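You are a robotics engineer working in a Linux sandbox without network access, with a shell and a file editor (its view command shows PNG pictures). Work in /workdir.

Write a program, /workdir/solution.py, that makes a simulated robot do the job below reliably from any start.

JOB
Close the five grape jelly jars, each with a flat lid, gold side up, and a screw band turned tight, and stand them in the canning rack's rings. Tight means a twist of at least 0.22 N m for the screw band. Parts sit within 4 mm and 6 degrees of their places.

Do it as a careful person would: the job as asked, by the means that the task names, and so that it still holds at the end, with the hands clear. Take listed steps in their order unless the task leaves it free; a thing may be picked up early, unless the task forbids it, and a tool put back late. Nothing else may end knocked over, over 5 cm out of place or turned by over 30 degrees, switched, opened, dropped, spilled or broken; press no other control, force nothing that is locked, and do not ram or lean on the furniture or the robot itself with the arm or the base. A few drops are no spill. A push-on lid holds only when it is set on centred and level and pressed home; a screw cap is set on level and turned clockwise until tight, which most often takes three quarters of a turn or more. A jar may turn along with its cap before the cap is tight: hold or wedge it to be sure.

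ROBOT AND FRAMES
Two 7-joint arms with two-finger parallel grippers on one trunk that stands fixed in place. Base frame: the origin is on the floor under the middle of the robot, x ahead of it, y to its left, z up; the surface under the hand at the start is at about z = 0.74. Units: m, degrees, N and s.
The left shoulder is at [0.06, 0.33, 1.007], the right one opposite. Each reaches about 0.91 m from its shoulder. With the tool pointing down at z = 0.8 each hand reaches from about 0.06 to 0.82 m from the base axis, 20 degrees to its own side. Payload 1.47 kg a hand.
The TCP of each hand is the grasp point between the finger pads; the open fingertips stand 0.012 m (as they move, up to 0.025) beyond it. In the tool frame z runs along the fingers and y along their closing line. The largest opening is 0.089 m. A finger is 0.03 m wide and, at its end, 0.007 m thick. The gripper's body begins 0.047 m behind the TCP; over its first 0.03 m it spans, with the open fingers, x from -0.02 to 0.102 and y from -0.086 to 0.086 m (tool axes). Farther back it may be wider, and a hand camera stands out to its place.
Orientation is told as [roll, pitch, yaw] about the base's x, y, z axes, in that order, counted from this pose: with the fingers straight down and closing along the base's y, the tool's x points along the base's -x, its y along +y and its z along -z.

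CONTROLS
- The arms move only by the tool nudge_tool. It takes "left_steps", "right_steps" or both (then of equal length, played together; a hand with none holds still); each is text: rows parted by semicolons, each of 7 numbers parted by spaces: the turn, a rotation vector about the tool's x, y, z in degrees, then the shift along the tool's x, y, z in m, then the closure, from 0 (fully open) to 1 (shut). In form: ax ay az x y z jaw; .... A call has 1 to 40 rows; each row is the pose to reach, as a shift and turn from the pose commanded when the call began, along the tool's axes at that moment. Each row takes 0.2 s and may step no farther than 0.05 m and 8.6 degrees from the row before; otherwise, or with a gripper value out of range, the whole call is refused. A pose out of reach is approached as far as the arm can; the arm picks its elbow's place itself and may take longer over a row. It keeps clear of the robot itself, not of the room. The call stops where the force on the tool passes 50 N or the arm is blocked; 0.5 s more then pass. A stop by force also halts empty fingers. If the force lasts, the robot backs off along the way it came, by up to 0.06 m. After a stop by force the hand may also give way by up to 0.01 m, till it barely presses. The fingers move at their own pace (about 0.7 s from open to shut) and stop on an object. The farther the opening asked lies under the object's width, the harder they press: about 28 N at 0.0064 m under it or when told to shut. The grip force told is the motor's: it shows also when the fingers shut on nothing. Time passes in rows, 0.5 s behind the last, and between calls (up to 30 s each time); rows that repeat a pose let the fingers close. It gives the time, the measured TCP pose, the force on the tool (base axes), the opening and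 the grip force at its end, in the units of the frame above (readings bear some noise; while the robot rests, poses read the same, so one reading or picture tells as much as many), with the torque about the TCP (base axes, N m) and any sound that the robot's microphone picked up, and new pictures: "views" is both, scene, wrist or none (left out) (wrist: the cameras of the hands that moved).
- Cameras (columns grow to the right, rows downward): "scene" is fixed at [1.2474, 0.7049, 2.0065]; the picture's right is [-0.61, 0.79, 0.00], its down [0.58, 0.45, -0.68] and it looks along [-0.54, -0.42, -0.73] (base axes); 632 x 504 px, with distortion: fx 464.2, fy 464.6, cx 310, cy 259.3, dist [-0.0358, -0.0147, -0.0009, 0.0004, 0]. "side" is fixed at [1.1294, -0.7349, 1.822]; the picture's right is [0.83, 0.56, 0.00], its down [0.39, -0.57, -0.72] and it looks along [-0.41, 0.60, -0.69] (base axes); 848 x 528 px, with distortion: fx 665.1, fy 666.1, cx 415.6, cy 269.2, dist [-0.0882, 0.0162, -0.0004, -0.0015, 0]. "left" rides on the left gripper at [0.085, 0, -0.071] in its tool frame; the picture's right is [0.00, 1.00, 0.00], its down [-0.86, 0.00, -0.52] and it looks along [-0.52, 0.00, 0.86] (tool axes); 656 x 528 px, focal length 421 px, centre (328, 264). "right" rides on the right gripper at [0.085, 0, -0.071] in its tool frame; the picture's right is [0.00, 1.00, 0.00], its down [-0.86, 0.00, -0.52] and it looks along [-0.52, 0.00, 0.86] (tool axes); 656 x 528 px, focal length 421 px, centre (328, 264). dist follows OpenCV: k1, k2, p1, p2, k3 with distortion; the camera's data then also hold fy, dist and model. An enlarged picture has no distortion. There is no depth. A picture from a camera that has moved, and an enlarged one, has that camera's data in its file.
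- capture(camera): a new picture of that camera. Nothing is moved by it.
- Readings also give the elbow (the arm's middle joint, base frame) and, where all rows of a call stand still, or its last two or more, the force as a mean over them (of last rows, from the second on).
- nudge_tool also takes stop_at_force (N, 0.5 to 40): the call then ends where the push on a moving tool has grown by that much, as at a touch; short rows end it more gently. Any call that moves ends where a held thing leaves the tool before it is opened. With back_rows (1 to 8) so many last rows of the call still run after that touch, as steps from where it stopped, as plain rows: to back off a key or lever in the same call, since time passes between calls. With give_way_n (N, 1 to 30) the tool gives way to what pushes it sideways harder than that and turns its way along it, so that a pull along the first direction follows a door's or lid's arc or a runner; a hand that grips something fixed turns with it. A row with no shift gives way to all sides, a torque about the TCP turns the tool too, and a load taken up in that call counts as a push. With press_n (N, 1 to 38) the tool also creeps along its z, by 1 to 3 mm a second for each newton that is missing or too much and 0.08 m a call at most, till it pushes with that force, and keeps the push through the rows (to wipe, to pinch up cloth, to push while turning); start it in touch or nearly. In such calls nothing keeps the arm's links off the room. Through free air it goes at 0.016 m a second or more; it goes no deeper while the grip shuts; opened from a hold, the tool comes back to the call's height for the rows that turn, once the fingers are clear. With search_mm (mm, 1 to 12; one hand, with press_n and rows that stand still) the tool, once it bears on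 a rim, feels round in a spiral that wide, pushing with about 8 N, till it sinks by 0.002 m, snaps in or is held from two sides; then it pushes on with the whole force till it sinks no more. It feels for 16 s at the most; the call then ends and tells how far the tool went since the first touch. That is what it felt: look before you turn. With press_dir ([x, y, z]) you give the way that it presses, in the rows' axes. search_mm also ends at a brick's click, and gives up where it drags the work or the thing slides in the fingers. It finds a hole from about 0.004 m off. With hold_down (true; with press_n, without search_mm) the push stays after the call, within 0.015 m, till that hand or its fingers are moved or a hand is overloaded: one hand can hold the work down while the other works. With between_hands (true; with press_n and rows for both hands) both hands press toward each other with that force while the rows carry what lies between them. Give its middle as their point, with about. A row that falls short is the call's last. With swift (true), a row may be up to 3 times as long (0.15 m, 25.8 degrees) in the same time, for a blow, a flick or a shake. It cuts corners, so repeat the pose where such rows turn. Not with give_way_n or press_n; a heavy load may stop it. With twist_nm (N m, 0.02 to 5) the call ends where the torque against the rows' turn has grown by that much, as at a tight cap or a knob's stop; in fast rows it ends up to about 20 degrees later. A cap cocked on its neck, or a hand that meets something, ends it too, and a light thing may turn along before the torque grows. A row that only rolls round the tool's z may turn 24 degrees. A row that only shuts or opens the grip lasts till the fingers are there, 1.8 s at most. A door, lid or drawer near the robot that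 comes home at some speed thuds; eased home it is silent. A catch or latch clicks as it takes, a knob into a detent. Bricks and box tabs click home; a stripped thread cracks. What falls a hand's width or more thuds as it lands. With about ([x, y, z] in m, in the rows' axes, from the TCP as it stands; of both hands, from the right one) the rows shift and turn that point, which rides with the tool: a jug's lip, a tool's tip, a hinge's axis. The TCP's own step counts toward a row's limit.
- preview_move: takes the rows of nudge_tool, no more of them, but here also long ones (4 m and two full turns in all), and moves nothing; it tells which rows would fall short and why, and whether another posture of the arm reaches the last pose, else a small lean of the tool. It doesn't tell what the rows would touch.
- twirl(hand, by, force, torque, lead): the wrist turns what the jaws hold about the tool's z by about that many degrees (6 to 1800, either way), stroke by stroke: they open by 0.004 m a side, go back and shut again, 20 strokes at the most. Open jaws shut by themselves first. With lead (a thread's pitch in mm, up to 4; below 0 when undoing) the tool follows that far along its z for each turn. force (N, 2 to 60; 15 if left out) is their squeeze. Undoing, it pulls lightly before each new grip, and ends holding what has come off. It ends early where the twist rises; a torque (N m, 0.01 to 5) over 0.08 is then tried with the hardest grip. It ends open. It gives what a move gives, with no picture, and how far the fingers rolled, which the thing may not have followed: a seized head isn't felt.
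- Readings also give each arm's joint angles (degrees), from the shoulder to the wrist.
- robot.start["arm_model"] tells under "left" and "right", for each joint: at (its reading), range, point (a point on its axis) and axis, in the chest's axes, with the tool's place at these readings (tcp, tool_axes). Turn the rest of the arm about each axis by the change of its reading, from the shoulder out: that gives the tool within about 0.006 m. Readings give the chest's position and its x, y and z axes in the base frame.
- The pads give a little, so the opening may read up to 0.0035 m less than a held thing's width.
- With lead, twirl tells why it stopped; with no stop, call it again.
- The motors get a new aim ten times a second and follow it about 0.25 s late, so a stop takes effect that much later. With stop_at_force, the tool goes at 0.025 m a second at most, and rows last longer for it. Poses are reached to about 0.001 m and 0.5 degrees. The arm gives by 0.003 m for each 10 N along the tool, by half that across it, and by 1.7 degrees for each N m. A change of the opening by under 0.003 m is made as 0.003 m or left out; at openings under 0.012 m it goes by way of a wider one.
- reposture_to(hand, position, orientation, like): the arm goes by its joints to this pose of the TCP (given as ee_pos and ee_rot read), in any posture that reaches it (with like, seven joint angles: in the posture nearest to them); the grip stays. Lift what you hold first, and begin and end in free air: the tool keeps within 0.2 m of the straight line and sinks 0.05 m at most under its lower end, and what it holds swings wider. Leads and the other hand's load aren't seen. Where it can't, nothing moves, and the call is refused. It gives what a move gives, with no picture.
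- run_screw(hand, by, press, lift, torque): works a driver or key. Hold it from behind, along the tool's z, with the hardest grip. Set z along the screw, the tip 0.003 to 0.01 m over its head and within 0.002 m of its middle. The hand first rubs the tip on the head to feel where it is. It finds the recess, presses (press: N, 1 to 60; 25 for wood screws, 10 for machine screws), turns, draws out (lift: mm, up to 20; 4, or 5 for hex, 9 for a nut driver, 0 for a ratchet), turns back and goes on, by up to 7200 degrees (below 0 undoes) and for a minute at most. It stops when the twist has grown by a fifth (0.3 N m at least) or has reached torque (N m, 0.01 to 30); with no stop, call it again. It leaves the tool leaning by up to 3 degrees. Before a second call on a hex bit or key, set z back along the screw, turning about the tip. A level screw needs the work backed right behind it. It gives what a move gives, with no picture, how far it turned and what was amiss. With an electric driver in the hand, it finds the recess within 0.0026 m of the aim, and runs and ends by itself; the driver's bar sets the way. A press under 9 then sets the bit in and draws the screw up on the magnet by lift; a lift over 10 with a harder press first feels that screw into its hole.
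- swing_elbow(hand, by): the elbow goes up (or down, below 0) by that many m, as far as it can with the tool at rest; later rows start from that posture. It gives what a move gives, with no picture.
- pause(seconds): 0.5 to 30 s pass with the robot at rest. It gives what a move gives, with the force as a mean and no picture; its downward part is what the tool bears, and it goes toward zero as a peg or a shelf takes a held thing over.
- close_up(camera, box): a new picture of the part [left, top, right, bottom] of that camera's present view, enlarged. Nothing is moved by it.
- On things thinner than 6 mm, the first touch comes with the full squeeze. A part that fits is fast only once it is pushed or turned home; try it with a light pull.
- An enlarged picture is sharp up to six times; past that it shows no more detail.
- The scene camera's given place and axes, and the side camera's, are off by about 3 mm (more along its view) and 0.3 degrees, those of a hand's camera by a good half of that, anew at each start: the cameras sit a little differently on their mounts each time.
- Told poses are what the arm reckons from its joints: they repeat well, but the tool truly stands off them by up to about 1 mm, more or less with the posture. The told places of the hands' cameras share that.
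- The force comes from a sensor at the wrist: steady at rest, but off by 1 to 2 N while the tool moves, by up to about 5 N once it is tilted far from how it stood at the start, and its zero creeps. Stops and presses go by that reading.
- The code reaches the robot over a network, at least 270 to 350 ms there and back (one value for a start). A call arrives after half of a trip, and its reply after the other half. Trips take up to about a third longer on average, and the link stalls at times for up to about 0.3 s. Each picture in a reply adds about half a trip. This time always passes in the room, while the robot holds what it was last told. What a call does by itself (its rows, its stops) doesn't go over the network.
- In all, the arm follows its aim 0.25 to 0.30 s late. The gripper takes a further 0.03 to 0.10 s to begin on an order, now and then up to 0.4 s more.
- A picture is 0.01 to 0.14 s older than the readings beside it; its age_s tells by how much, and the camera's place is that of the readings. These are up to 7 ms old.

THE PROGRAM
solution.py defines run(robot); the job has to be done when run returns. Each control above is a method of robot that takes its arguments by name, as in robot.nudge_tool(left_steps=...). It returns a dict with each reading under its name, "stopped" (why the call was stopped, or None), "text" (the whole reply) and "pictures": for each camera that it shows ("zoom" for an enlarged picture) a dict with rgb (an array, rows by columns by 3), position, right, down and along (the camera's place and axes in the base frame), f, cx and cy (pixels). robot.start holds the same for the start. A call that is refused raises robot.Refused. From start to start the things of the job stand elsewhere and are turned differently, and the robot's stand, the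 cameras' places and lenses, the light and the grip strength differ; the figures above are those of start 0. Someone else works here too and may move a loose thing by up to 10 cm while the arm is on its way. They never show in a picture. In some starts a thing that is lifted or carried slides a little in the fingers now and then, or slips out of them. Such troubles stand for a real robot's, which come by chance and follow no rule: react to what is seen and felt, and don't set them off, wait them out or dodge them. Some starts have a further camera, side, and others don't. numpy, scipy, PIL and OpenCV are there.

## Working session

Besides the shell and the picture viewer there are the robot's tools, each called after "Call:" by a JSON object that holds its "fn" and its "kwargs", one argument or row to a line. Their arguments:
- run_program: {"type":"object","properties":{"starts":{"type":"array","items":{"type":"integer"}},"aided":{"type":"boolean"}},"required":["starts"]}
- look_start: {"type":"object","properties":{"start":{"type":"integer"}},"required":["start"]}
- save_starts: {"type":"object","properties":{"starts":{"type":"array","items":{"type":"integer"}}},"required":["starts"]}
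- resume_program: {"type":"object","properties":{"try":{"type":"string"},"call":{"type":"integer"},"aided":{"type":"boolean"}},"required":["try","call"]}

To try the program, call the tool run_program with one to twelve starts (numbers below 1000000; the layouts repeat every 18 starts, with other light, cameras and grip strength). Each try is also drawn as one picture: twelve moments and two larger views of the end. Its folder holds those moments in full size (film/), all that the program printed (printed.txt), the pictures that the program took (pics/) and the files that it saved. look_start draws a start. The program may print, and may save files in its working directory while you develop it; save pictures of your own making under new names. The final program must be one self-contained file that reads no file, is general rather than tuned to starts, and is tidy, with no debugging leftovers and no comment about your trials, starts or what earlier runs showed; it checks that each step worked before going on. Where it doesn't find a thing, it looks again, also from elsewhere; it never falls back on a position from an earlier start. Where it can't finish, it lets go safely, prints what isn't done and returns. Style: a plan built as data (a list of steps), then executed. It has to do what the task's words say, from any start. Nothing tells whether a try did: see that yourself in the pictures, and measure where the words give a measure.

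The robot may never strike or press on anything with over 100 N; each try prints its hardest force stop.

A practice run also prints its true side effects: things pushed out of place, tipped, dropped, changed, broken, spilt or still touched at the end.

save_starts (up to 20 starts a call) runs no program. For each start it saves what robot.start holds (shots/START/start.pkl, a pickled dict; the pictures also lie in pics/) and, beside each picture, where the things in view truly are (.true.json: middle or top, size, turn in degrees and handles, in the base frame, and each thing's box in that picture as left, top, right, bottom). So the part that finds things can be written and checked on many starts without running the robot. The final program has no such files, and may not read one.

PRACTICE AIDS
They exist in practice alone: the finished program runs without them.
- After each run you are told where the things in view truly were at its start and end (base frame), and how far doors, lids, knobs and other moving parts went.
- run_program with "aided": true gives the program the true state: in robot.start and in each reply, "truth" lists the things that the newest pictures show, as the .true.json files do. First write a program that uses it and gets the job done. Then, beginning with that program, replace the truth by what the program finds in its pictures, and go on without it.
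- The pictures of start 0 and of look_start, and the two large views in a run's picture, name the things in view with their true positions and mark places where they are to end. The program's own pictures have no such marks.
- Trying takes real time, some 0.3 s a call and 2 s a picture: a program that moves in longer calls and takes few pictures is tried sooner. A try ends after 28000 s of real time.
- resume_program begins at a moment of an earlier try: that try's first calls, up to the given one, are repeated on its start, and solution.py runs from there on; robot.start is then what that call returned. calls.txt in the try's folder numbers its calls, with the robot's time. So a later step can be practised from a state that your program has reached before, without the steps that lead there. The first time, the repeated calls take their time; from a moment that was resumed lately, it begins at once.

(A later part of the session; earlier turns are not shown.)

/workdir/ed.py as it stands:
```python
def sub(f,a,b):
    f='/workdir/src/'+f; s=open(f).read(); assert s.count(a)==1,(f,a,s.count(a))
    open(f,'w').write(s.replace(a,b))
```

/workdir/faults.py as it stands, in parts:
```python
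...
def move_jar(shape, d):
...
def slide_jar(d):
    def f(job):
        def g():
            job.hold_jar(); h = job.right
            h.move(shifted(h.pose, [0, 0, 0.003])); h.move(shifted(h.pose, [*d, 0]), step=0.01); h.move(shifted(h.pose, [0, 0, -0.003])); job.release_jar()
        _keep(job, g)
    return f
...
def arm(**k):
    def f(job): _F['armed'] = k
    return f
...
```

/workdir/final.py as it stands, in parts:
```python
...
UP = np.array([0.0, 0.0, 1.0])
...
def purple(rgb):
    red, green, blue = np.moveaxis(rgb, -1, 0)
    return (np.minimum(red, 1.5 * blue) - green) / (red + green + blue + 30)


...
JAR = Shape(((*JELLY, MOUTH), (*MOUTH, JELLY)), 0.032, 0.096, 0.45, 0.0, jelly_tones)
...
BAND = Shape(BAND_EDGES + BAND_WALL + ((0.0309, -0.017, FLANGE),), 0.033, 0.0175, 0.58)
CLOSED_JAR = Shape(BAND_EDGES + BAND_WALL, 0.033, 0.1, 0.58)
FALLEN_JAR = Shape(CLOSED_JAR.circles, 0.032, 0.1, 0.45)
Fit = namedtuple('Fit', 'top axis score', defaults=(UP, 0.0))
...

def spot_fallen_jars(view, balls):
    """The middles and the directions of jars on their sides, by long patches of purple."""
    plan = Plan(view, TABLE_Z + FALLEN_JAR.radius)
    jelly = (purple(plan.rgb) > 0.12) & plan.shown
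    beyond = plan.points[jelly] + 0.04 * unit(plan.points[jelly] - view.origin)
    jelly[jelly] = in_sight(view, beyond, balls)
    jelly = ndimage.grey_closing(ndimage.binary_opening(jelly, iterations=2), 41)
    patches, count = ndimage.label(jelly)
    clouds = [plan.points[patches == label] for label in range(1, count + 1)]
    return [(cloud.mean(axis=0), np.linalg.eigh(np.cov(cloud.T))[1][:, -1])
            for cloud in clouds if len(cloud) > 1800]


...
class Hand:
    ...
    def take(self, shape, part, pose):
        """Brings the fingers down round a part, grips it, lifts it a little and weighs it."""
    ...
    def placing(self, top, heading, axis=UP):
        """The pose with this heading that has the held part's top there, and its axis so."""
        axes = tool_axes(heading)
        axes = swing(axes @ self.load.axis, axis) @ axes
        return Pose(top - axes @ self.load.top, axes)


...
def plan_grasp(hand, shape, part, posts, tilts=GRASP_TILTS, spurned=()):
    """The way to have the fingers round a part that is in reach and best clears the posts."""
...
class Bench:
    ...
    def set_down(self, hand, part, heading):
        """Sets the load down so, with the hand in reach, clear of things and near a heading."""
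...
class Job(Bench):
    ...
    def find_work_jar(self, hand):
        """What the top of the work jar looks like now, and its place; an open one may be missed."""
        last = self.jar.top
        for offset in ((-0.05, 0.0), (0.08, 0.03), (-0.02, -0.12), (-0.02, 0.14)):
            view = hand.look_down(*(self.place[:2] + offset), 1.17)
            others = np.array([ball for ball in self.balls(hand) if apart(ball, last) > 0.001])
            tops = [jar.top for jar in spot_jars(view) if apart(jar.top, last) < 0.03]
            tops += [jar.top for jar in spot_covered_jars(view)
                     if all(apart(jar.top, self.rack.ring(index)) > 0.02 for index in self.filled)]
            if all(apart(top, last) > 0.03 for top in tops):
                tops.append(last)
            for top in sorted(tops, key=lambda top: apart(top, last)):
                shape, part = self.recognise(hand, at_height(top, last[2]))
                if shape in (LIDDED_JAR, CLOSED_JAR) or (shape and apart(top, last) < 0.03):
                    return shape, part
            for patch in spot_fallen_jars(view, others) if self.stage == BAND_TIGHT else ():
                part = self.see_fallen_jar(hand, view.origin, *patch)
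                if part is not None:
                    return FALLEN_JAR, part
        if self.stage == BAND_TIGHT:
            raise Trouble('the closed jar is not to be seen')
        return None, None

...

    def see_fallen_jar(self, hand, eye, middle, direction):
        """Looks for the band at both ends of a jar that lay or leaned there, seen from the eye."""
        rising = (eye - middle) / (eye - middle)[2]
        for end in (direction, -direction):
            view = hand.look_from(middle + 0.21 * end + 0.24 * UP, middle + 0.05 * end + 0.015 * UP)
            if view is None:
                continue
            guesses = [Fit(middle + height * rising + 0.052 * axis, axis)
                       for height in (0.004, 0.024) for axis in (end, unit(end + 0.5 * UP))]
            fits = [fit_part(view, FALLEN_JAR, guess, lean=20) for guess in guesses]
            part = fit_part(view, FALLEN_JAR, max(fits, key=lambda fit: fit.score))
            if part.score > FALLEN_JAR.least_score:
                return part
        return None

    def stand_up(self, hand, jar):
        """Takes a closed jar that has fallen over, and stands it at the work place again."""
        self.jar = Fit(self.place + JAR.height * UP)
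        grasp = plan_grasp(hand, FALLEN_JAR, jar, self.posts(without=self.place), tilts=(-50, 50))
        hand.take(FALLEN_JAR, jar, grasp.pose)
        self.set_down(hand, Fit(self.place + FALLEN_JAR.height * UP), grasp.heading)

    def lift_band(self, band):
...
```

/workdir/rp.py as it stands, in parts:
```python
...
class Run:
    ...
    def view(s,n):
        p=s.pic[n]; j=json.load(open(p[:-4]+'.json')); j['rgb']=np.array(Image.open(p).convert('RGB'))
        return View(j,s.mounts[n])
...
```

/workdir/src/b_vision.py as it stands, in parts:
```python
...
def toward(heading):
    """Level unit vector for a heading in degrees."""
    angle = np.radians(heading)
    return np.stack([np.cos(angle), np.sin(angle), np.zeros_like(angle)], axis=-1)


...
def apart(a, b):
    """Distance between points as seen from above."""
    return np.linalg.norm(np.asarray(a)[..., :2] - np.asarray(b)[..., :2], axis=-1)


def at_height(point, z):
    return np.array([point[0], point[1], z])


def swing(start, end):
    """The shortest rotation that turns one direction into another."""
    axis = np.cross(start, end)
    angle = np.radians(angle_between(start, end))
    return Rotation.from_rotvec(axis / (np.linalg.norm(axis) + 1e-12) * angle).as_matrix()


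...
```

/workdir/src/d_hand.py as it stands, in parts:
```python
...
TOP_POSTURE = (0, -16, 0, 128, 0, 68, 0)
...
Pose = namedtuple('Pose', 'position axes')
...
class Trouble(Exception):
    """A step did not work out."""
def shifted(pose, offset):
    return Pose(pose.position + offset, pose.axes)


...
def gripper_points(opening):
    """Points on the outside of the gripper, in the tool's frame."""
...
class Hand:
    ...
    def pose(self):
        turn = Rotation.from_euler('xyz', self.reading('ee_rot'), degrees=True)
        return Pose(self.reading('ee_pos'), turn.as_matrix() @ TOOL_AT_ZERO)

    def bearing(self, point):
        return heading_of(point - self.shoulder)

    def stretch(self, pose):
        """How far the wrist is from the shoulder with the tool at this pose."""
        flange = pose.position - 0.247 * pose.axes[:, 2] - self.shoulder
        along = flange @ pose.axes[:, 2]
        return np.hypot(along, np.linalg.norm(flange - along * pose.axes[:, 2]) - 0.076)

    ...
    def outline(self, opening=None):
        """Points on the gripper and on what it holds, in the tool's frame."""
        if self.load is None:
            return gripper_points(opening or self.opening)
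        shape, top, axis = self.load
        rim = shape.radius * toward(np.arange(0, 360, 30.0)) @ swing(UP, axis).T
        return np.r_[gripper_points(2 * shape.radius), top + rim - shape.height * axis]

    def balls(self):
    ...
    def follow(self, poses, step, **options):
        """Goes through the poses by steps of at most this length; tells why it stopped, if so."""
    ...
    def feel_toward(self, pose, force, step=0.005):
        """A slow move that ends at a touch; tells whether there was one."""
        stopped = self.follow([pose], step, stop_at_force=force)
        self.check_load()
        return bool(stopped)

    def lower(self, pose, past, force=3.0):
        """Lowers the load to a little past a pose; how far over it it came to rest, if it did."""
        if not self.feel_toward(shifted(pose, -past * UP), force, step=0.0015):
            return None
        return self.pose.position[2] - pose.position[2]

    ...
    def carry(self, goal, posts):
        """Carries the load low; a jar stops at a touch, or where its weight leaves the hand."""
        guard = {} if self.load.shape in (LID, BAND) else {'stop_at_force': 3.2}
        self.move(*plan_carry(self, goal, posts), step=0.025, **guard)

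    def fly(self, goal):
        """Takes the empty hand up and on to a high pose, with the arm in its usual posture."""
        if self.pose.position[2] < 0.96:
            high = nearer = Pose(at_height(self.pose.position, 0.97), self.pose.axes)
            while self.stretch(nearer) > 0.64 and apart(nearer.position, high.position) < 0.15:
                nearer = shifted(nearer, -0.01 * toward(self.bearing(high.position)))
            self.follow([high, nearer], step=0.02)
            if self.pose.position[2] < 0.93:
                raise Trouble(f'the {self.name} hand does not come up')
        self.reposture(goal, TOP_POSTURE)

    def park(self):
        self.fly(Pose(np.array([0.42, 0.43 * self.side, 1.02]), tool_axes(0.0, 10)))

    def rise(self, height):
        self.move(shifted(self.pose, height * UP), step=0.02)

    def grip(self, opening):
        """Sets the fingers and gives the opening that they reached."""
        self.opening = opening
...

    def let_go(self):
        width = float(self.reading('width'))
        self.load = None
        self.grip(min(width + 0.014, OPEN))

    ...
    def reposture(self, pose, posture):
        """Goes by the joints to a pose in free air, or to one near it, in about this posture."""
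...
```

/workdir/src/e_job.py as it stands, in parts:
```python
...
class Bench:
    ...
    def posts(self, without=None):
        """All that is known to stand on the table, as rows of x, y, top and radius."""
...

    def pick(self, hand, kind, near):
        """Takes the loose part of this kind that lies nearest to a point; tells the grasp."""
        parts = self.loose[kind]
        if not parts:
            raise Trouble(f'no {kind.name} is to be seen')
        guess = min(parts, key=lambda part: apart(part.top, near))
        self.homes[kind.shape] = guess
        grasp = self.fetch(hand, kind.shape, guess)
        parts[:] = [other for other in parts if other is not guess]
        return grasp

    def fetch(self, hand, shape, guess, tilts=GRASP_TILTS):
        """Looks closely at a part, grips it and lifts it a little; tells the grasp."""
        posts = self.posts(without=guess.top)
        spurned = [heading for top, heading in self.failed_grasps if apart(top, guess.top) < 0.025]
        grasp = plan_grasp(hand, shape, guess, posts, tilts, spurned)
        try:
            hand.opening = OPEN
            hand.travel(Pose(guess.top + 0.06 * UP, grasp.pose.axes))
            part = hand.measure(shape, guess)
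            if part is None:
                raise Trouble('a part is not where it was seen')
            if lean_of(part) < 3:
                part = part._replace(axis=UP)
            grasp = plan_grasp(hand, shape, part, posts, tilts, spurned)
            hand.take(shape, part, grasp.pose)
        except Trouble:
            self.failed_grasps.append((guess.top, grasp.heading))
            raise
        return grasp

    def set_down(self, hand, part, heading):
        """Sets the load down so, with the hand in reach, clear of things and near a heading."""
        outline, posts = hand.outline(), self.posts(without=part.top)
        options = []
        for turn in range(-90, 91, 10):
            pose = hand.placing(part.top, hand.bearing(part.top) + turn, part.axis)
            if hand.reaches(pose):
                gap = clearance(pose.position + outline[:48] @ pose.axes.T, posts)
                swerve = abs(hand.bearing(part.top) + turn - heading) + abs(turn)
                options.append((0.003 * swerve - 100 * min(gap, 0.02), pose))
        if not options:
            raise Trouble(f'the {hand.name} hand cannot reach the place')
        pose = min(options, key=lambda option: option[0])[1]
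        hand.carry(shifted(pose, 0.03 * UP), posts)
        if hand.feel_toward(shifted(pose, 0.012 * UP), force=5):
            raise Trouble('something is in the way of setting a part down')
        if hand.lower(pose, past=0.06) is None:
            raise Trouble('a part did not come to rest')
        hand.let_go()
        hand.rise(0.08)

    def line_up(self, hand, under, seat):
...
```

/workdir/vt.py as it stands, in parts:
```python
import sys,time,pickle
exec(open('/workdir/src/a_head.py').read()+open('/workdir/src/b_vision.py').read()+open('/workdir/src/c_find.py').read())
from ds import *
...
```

```bash
cd /workdir && cat ed.py && cp -r src src_v4pre && cat > /tmp/e1.py <<'E'
from ed import sub
sub('d_hand.py', '''        if self.pose.position[2] < 0.96:
            high = nearer = Pose(at_height(self.pose.position, 0.97), self.pose.axes)
            while self.stretch(nearer) > 0.64 and apart(nearer.position, high.position) < 0.15:
                nearer = shifted(nearer, -0.01 * toward(self.bearing(high.position)))
            self.follow([high, nearer], step=0.02)
            if self.pose.position[2] < 0.93:
                raise Trouble(f'the {self.name} hand does not come up')
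        self.reposture(goal, TOP_POSTURE)
''', '''        if self.pose.position[2] < 0.96:
            self.come_up()
        self.reposture(goal, TOP_POSTURE)

    def come_up(self):
        """Takes the hand up over all things, bit by bit where a joint is at its end."""
        high = nearer = Pose(at_height(self.pose.position, 0.97), self.pose.axes)
        while self.stretch(nearer) > 0.64 and apart(nearer.position, high.position) < 0.15:
            nearer = shifted(nearer, -0.01 * toward(self.bearing(high.position)))
        for _ in range(12):
            stopped = self.follow([high, nearer], step=0.02)
            if self.pose.position[2] > 0.93:
                return
            if stopped:
                break
        raise Trouble(f'the {self.name} hand does not come up')
''')
sub('d_hand.py', '''        rim = shape.radius * toward(np.arange(0, 360, 30.0)) @ swing(UP, axis).T
        return np.r_[gripper_points(2 * shape.radius), top + rim - shape.height * axis]
''', '''        rim = top + shape.radius * toward(np.arange(0, 360, 30.0)) @ swing(UP, axis).T
        return np.r_[gripper_points(2 * shape.radius), rim, rim - shape.height * axis]
''')
sub('d_hand.py', '''    def let_go(self):
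''', '''    def deposit(self, pose, posts):
        """Carries the load to a pose, lowers it until it rests, and leaves it there."""
        self.carry(shifted(pose, 0.03 * UP), posts)
        if self.feel_toward(shifted(pose, 0.012 * UP), force=5):
            raise Trouble('something is in the way of setting a part down')
        if self.lower(pose, past=0.06) is None:
            raise Trouble('a part did not come to rest')
        self.let_go()
        self.rise(0.08)

    def let_go(self):
''')
sub('e_job.py', '''        pose = min(options, key=lambda option: option[0])[1]
        hand.carry(shifted(pose, 0.03 * UP), posts)
        if hand.feel_toward(shifted(pose, 0.012 * UP), force=5):
            raise Trouble('something is in the way of setting a part down')
        if hand.lower(pose, past=0.06) is None:
            raise Trouble('a part did not come to rest')
        hand.let_go()
        hand.rise(0.08)
''', '''        hand.deposit(min(options, key=lambda option: option[0])[1], posts)
''')
sub('e_job.py', '''    def pick(self, hand, kind, near):
        """Takes the loose part of this kind that lies nearest to a point; tells the grasp."""
        parts = self.loose[kind]
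        if not parts:
            raise Trouble(f'no {kind.name} is to be seen')
        guess = min(parts, key=lambda part: apart(part.top, near))
''', '''    def spurned(self, part):
        """The headings with which taking this part has failed."""
        return [heading for top, heading in self.failed_grasps if apart(top, part.top) < 0.025]

    def pick(self, hand, kind, near):
        """Takes the nearest loose part of a kind, stubborn ones last; tells the grasp."""
        parts = self.loose[kind]
        if not parts:
            raise Trouble(f'no {kind.name} is to be seen')
        guess = min(parts, key=lambda part: (len(self.spurned(part)) // 2, apart(part.top, near)))
''')
sub('e_job.py', '''        posts = self.posts(without=guess.top)
        spurned = [heading for top, heading in self.failed_grasps if apart(top, guess.top) < 0.025]
''', '''        posts, spurned = self.posts(without=guess.top), self.spurned(guess)
''')
E
PYTHONPATH=/workdir python3 /tmp/e1.py && ./build.sh && grep -n "fit " runs/027_start0/log.txt | sed -n '/ 1[6-9][0-9] /p' | cut -c1-150 | head -30; sed -n '/after loosening/,/TROUBLE/p' runs/027_start0/log.txt | grep -v " fit " | ./c.sh 150 j | head -50
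```

```text
def sub(f,a,b):
    f='/workdir/src/'+f; s=open(f).read(); assert s.count(a)==1,(f,a,s.count(a))
    open(f,'w').write(s.replace(a,b))
1576 final.py
185:   fit 170 band [0.4722 0.1292 0.86  ] tilt 5.6 score 0.1 moved [-9.8  7.8 13.5] ERR [-127.7   71.    78.5] 89
186:   fit 170 lid [0.4745 0.1186 0.8374] tilt 1.2 score 0.05 moved [-7.5 -2.9  1.4] ERR [-129.5   62.6   62.4] 89
187:   fit 170 jar [0.484  0.1236 0.8239] tilt 0.0 score 0.03 moved [  2.1   2.2 -12.1] ERR [-80.9  40.6   3.9] 89
189:   fit 172 band [0.5999 0.1433 0.8455] tilt 7.8 score 0.14 moved [11.9  6.3 -1. ] ERR [-0.8 85.2 64. ] 89
190:   fit 172 lid [0.5971 0.1316 0.8342] tilt 1.0 score 0.1 moved [ 9.1 -5.4 -1.8] ERR [-6.9 75.6 59.2] 89
191:   fit 172 jar [0.5996 0.1401 0.8198] tilt 0.9 score 0.05 moved [ 11.6   3.1 -16.2] ERR [35.4 57.  -0.2] 89
193:   fit 174 band [0.5304 0.109  0.7688] tilt 84.1 score 0.3 moved [14.7 -6.5 -7.2] ERR [-62.8  45.1  -5. ] 89
194:   fit 174 band [0.5178 0.1131 0.8031] tilt 62.0 score 0.27 moved [-2.7  0.3  3.9] ERR [-75.7  50.5  26.2] 89
195:   fit 174 band [0.5192 0.1165 0.7846] tilt 88.7 score 0.3 moved [  7.2  -0.3 -11.4] ERR [-73.4  53.3  11.4] 89
196:   fit 174 band [0.5174 0.1133 0.8038] tilt 62.4 score 0.27 moved [  0.6  -0.8 -15.5] ERR [-76.1  50.7  26.8] 89
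197:   fit 174 band [0.5297 0.1094 0.7699] tilt 84.8 score 0.32 moved [-0.7  0.4  1. ] ERR [-63.5  45.5  -3.9] 89
201:   fit 179 band [0.4714 0.1319 0.8532] tilt 3.7 score 0.11 moved [-10.6  10.4   6.7] ERR [-128.2   73.2   71.7] 89
202:   fit 179 lid [0.4772 0.1151 0.8341] tilt 0.8 score 0.05 moved [-4.8 -6.4 -1.9] ERR [-126.8   59.1   59.1] 89
203:   fit 179 jar [0.4886 0.1197 0.8333] tilt 0.1 score 0.04 moved [ 6.6 -1.7 -2.7] ERR [-76.4  36.7  13.3] 89
205:   fit 181 band [0.6156 0.1321 0.8294] tilt 23.6 score 0.23 moved [ 11.6  -9.9 -17.1] ERR [16.7 76.3 48.6] 89
206:   fit 181 lid [0.6159 0.1363 0.8183] tilt 23.0 score 0.33 moved [ 11.9  -5.7 -17.7] ERR [12.6 80.8 43.4] 89
207:   fit 181 jar [0.6141 0.1348 0.8345] tilt 26.3 score 0.08 moved [10.1 -7.2 -1.5] ERR [70.4 51.9 19.5] 89
211:   fit 186 band [0.4714 0.1325 0.8501] tilt 4.3 score 0.1 moved [-10.6  11.1   3.6] ERR [-128.3   74.1   68.6] 89
212:   fit 186 lid [0.482  0.1152 0.8385] tilt 1.0 score 0.05 moved [-0.  -6.3  2.5] ERR [-122.    59.1   63.5] 89
213:   fit 186 jar [0.4817 0.125  0.8183] tilt 0.0 score 0.03 moved [ -0.3   3.6 -17.7] ERR [-83.2  42.   -1.7] 89
215:   fit 188 band [0.6041 0.1308 0.8283] tilt 13.0 score 0.15 moved [ 12.1   9.8 -18.2] ERR [ 6.  71.8 47.1] 89
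216:   fit 188 lid [0.5992 0.1246 0.8371] tilt 0.7 score 0.09 moved [7.2 3.6 1.1] ERR [-4.8 68.6 62.1] 89
217:   fit 188 jar [0.603  0.133  0.8246] tilt 12.3 score 0.04 moved [ 11.   12.  -11.4] ERR [47.1 54.6  5.7] 89
219:   fit 190 band [ 0.6986 -0.1037  0.8287] tilt 4.5 score 0.24 moved [-11.4  11.3 -17.8] ERR [111.2 -53.4  63.2] 0
220:   fit 190 lid [ 0.7029 -0.1212  0.8384] tilt 0.1 score 0.11 moved [-7.1 -6.2  2.4] ERR [ 32.9 -26.2  78.4] 0
221:   fit 190 jar [ 0.6982 -0.1053  0.8323] tilt 32.4 score 0.18 moved [-11.8   9.7  -3.7] ERR [ 111.1 -201.4   19.7] 89
223:   fit 192 band [0.5269 0.1106 0.7742] tilt 91.0 score 0.32 moved [15.9  1.1 -1.8] ERR [-66.1  46.8   1.4] 89
224:   fit 192 band [0.5284 0.102  0.7859] tilt 44.2 score 0.28 moved [ 12.3  -5.5 -13.4] ERR [-66.   41.1   6.8] 89
225:   fit 192 band [0.5045 0.1224 0.8   ] tilt 93.7 score 0.24 moved [-4.2 16.4  4. ] ERR [-87.5  60.7  27.5] 89
226:   fit 192 band [0.5121 0.1127 0.8102] tilt 64.8 score 0.27 moved [-1.6  8.9 -9. ] ERR [-81.3  49.8  33.6] 89
   TRUTH after loosening [(' lid', [0.604, 0.056, 0.773], 89), (' jar', [0.565, 0.083, 0.772], 89), ('band', [0.6, 0.059, 0.773], 89)]
== RECOVER call 158 stage 5
159 nudge l 1  [0.4915,0.124,0.8618] [-0.2,9.9,154.3] [0.5,0.7,-0.6] w 0.014 0.1 [14,4,11,134,-2,32,1] 
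160 nudge l 8  [0.4914,0.1251,0.9704] [-0.2,9.9,154.3] [0.6,0.7,-0.8] w 0.014 0.1 [14,-6,11,125,1,50,-1] 
161 repos l 1  [0.4208,0.4295,1.0208] [-0.1,10.1,-179.9] [0.5,0.5,-0.7] w 0.014 0.1 [-5,-29,-10,137,-3,61,-13] 
162 nudge 1  [0.4304,-0.2999,1.0202] [-0.2,-0.1,-169.9] [0.2,0.0,0.1] w 0.0888 0.0 [3,-21,2,129,1,72,-6] r1 
163 repos 1  [0.4204,-0.4306,1.02] [0.0,9.9,180.0] [0.1,0.2,0.2] w 0.0888 0.0 [-3,-28,-12,137,-4,61,-12] r1 
164 nudge l 1  [0.42,0.4303,1.0205] [-0.1,10.1,-179.9] [0.3,0.5,-0.6] w 0.0888 0.1 [-5,-29,-11,137,-3,61,-13] 
165 repos l 1  [0.6083,0.1782,0.9896] [-0.4,30.7,179.8] [0.5,1.0,-1.6] w 0.0888 0.0 [9,1,8,124,-20,27,32] 
   rack 166 [0.6715 0.1831 0.7391] -2.6 score 0.81 moved [3.7 4.4 0.3] ERR [-0.5  1.1 -0.9] -0.6
167 repos l 1  [0.4345,0.1213,1.1691] [-0.1,31.1,-179.9] [0.3,1.1,-1.5] w 0.0888 0.0 [1,-33,26,122,0,60,27] 
169 nudge l 11  [0.481,0.1205,0.9124] [0.2,9.9,153.6] [0.2,0.5,-0.5] w 0.0888 0.1 [6,-3,20,132,2,40,-1] 
171 nudge l 6  [0.5887,0.1371,0.9106] [-0.2,10.1,159.6] [0.2,0.6,-0.7] w 0.0888 0.1 [4,15,17,112,-6,44,4] 
173 nudge l 23  [0.4491,0.2061,0.9289] [-38.6,22.7,49.0] [1.6,0.7,-0.9] w 0.0888 0.1 [23,-19,-19,152,57,39,-163] 
175 nudge l 5  [0.4486,0.2056,0.9695] [-38.5,22.7,49.0] [1.5,0.8,-0.7] w 0.0888 0.2 [19,-24,-15,150,50,44,-154] 
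176 repos l 1  [0.5643,0.1513,1.1697] [0.0,31.1,-180.0] [0.3,0.9,-1.1] w 0.0888 0.1 [-5,-11,25,106,-8,55,24] 
178 nudge l 11  [0.4811,0.1207,0.9117] [0.0,10.2,153.5] [0.4,0.6,-0.8] w 0.0888 0.1 [3,-3,23,132,2,40,-1] 
180 nudge l 7  [0.6043,0.1428,0.9098] [0.0,9.5,161.3] [0.4,0.7,-0.5] w 0.0888 0.0 [2,18,19,108,-8,46,5] 
182 nudge l 6  [0.6041,0.1429,0.9705] [0.0,9.5,161.2] [0.2,0.5,-0.8] w 0.0888 0.1 [2,14,19,103,-6,55,4] 
183 repos l 1  [0.4636,0.0008,1.1707] [-0.2,31.0,180.0] [0.0,1.4,-1.2] w 0.0888 0.1 [0,-11,42,102,-15,64,48] 
185 nudge l 11  [0.4825,0.1208,0.9104] [0.1,10.1,153.4] [0.3,0.8,-0.7] w 0.0888 0.1 [3,-2,23,132,2,40,-1] 
187 nudge l 6  [0.5921,0.1221,0.9105] [0.0,10.0,158.8] [0.5,0.5,-0.6] w 0.0888 0.0 [3,16,20,110,-8,45,5] 
189 nudge l 11  [0.7098,-0.1149,0.9113] [0.1,30.0,145.7] [0.9,0.7,-0.9] w 0.0888 0.0 [22,50,20,66,-22,37,11] 
191 nudge l 21  [0.3987,0.1058,0.9286] [38.6,22.0,-100.3] [0.3,1.1,-1.4] w 0.0888 0.1 [46,-18,2,152,-62,43,166] 
193 nudge l 5  [0.3996,0.105,0.9701] [38.6,22.0,-100.3] [0.4,1.0,-1.8] w 0.0888 0.1 [47,-23,2,149,-56,47,158] 
194 repos l 1  [0.4641,0.2611,1.1706] [0.2,30.9,-179.7] [0.4,0.6,-1.5] w 0.0888 0.2 [11,-35,1,127,-7,58,15] 
196 nudge l 11  [0.4824,0.1219,0.9099] [-0.1,10.2,153.5] [0.1,0.5,-0.8] w 0.0888 0.2 [22,-2,4,132,0,40,0] 
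198 nudge l 6  [0.5893,0.1563,0.9108] [-0.2,9.7,161.7] [0.2,0.4,-1.1] w 0.0888 0.1 [18,13,0,113,0,44,0] 
200 nudge l 24  [0.4491,0.2045,0.929] [-38.8,21.9,48.8] [1.8,0.4,-0.8] w 0.0888 0.1 [46,-25,-40,153,46,31,-155] 
!!!! TROUBLE 201 the closed jar is not to be seen
```

```bash
cd /workdir && cat > /tmp/e2.py <<'E'
from ed import sub
sub('c_find.py', '''    """The middles and the directions of jars on their sides, by long patches of purple."""
''', '''    """Jars on their sides, by long patches of purple: their middles, directions and sizes."""
''')
sub('c_find.py', '''    return [(cloud.mean(axis=0), np.linalg.eigh(np.cov(cloud.T))[1][:, -1])
''', '''    return [Patch(cloud.mean(axis=0), np.linalg.eigh(np.cov(cloud.T))[1][:, -1], len(cloud))
''')
sub('c_find.py', '''def spot_fallen_jars(view, balls):
''', '''Patch = namedtuple('Patch', 'middle direction size')


def spot_fallen_jars(view, balls):
''')
sub('e_job.py', '''        last = self.jar.top
        for offset''', '''        last, patches = self.jar.top, []
        for offset''')
sub('e_job.py', '''                part = self.see_fallen_jar(hand, view.origin, *patch)
                if part is not None:
                    return FALLEN_JAR, part
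        if self.stage''', '''                part = self.see_fallen_jar(hand, view.origin, patch)
                if part is not None:
                    return FALLEN_JAR, part
                patches.append(patch)
        if patches:
            middle, direction, _ = max(patches, key=lambda patch: patch.size)
            return FALLEN_JAR, Fit(middle + 0.045 * direction, direction)
        if self.stage''')
sub('e_job.py', '''    def see_fallen_jar(self, hand, eye, middle, direction):
        """Looks for the band at both ends of a jar that lay or leaned there, seen from the eye."""
''', '''    def see_fallen_jar(self, hand, eye, patch):
        """Looks for the band at both ends of a jar that lay or leaned there, seen from the eye."""
        middle, direction, _ = patch
''')
sub('e_job.py', '''        """Takes a closed jar that has fallen over, and stands it at the work place again."""
        self.jar = Fit(self.place + JAR.height * UP)
        grasp = plan_grasp(hand, FALLEN_JAR, jar, self.posts(without=self.place), tilts=(-50, 50))
        hand.take(FALLEN_JAR, jar, grasp.pose)
        self.set_down(hand, Fit(self.place + FALLEN_JAR.height * UP), grasp.heading)
''', '''        """Stands a fallen jar at the work place, or lays it there if its band is hard to get at."""
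        self.jar = Fit(self.place + JAR.height * UP)
        posts = self.posts(without=self.place)
        grasp = plan_grasp(hand, FALLEN_JAR, jar, posts, (-50, 50, -70, 70, -90, 90, -110, 110))
        hand.take(FALLEN_JAR, jar, grasp.pose)
        if jar.score < FALLEN_JAR.least_score or abs(grasp.tilt) > 50:
            across = toward(-90.0)
            top = self.place + FALLEN_JAR.radius * UP + FALLEN_JAR.height / 2 * across
            hand.deposit(hand.placing(top, -90.0 * np.sign(grasp.tilt), across), posts)
            raise Trouble('the fallen jar had to be laid at the work place first')
        self.set_down(hand, Fit(self.place + FALLEN_JAR.height * UP), grasp.heading)
''')
E
PYTHONPATH=/workdir python3 /tmp/e2.py && ./build.sh dev && awk 'length>100' final.py; cat faults.py > /dev/null
cat > f3.py <<'E'
_v = lambda x, y: np.array([x, y, 0.0])
_d = lambda a, b: {(1,'stand'): arm(loosen=CLOSED_JAR, share=a), (2,'stand'): arm(loosen=CLOSED_JAR, share=b)}
FAULTS = {
 0: _d(0.15, 0.3),
 1: _d(0.25, 0.35),
 2: _d(0.2, 0.45),
 3: {(1,'tighten'): slide_jar((0.0, 0.05)), (2,'stand'): move_jar(CLOSED_JAR, (0.01, 0.06))},
 5: _d(0.3, 0.6),
 6: {(1,'set'): arm(slide=BAND, by=[0.006,0,0], turn=10), (1,'stand'): arm(loosen=CLOSED_JAR, share=0.25), (2,'stand'): arm(loosen=CLOSED_JAR, share=0.2)},
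 8: _d(0.35, 0.9),
 9: _d(0.4, 0.25),
 10: _d(0.5, 0.15),
 13: _d(0.3, 0.7),
 14: _d(0.55, 0.8),
 16: _d(0.65, 0.4),
}
E
cat faults.py f3.py >> solution.py; python3 -m py_compile solution.py
```

```text
1590 final.py
```

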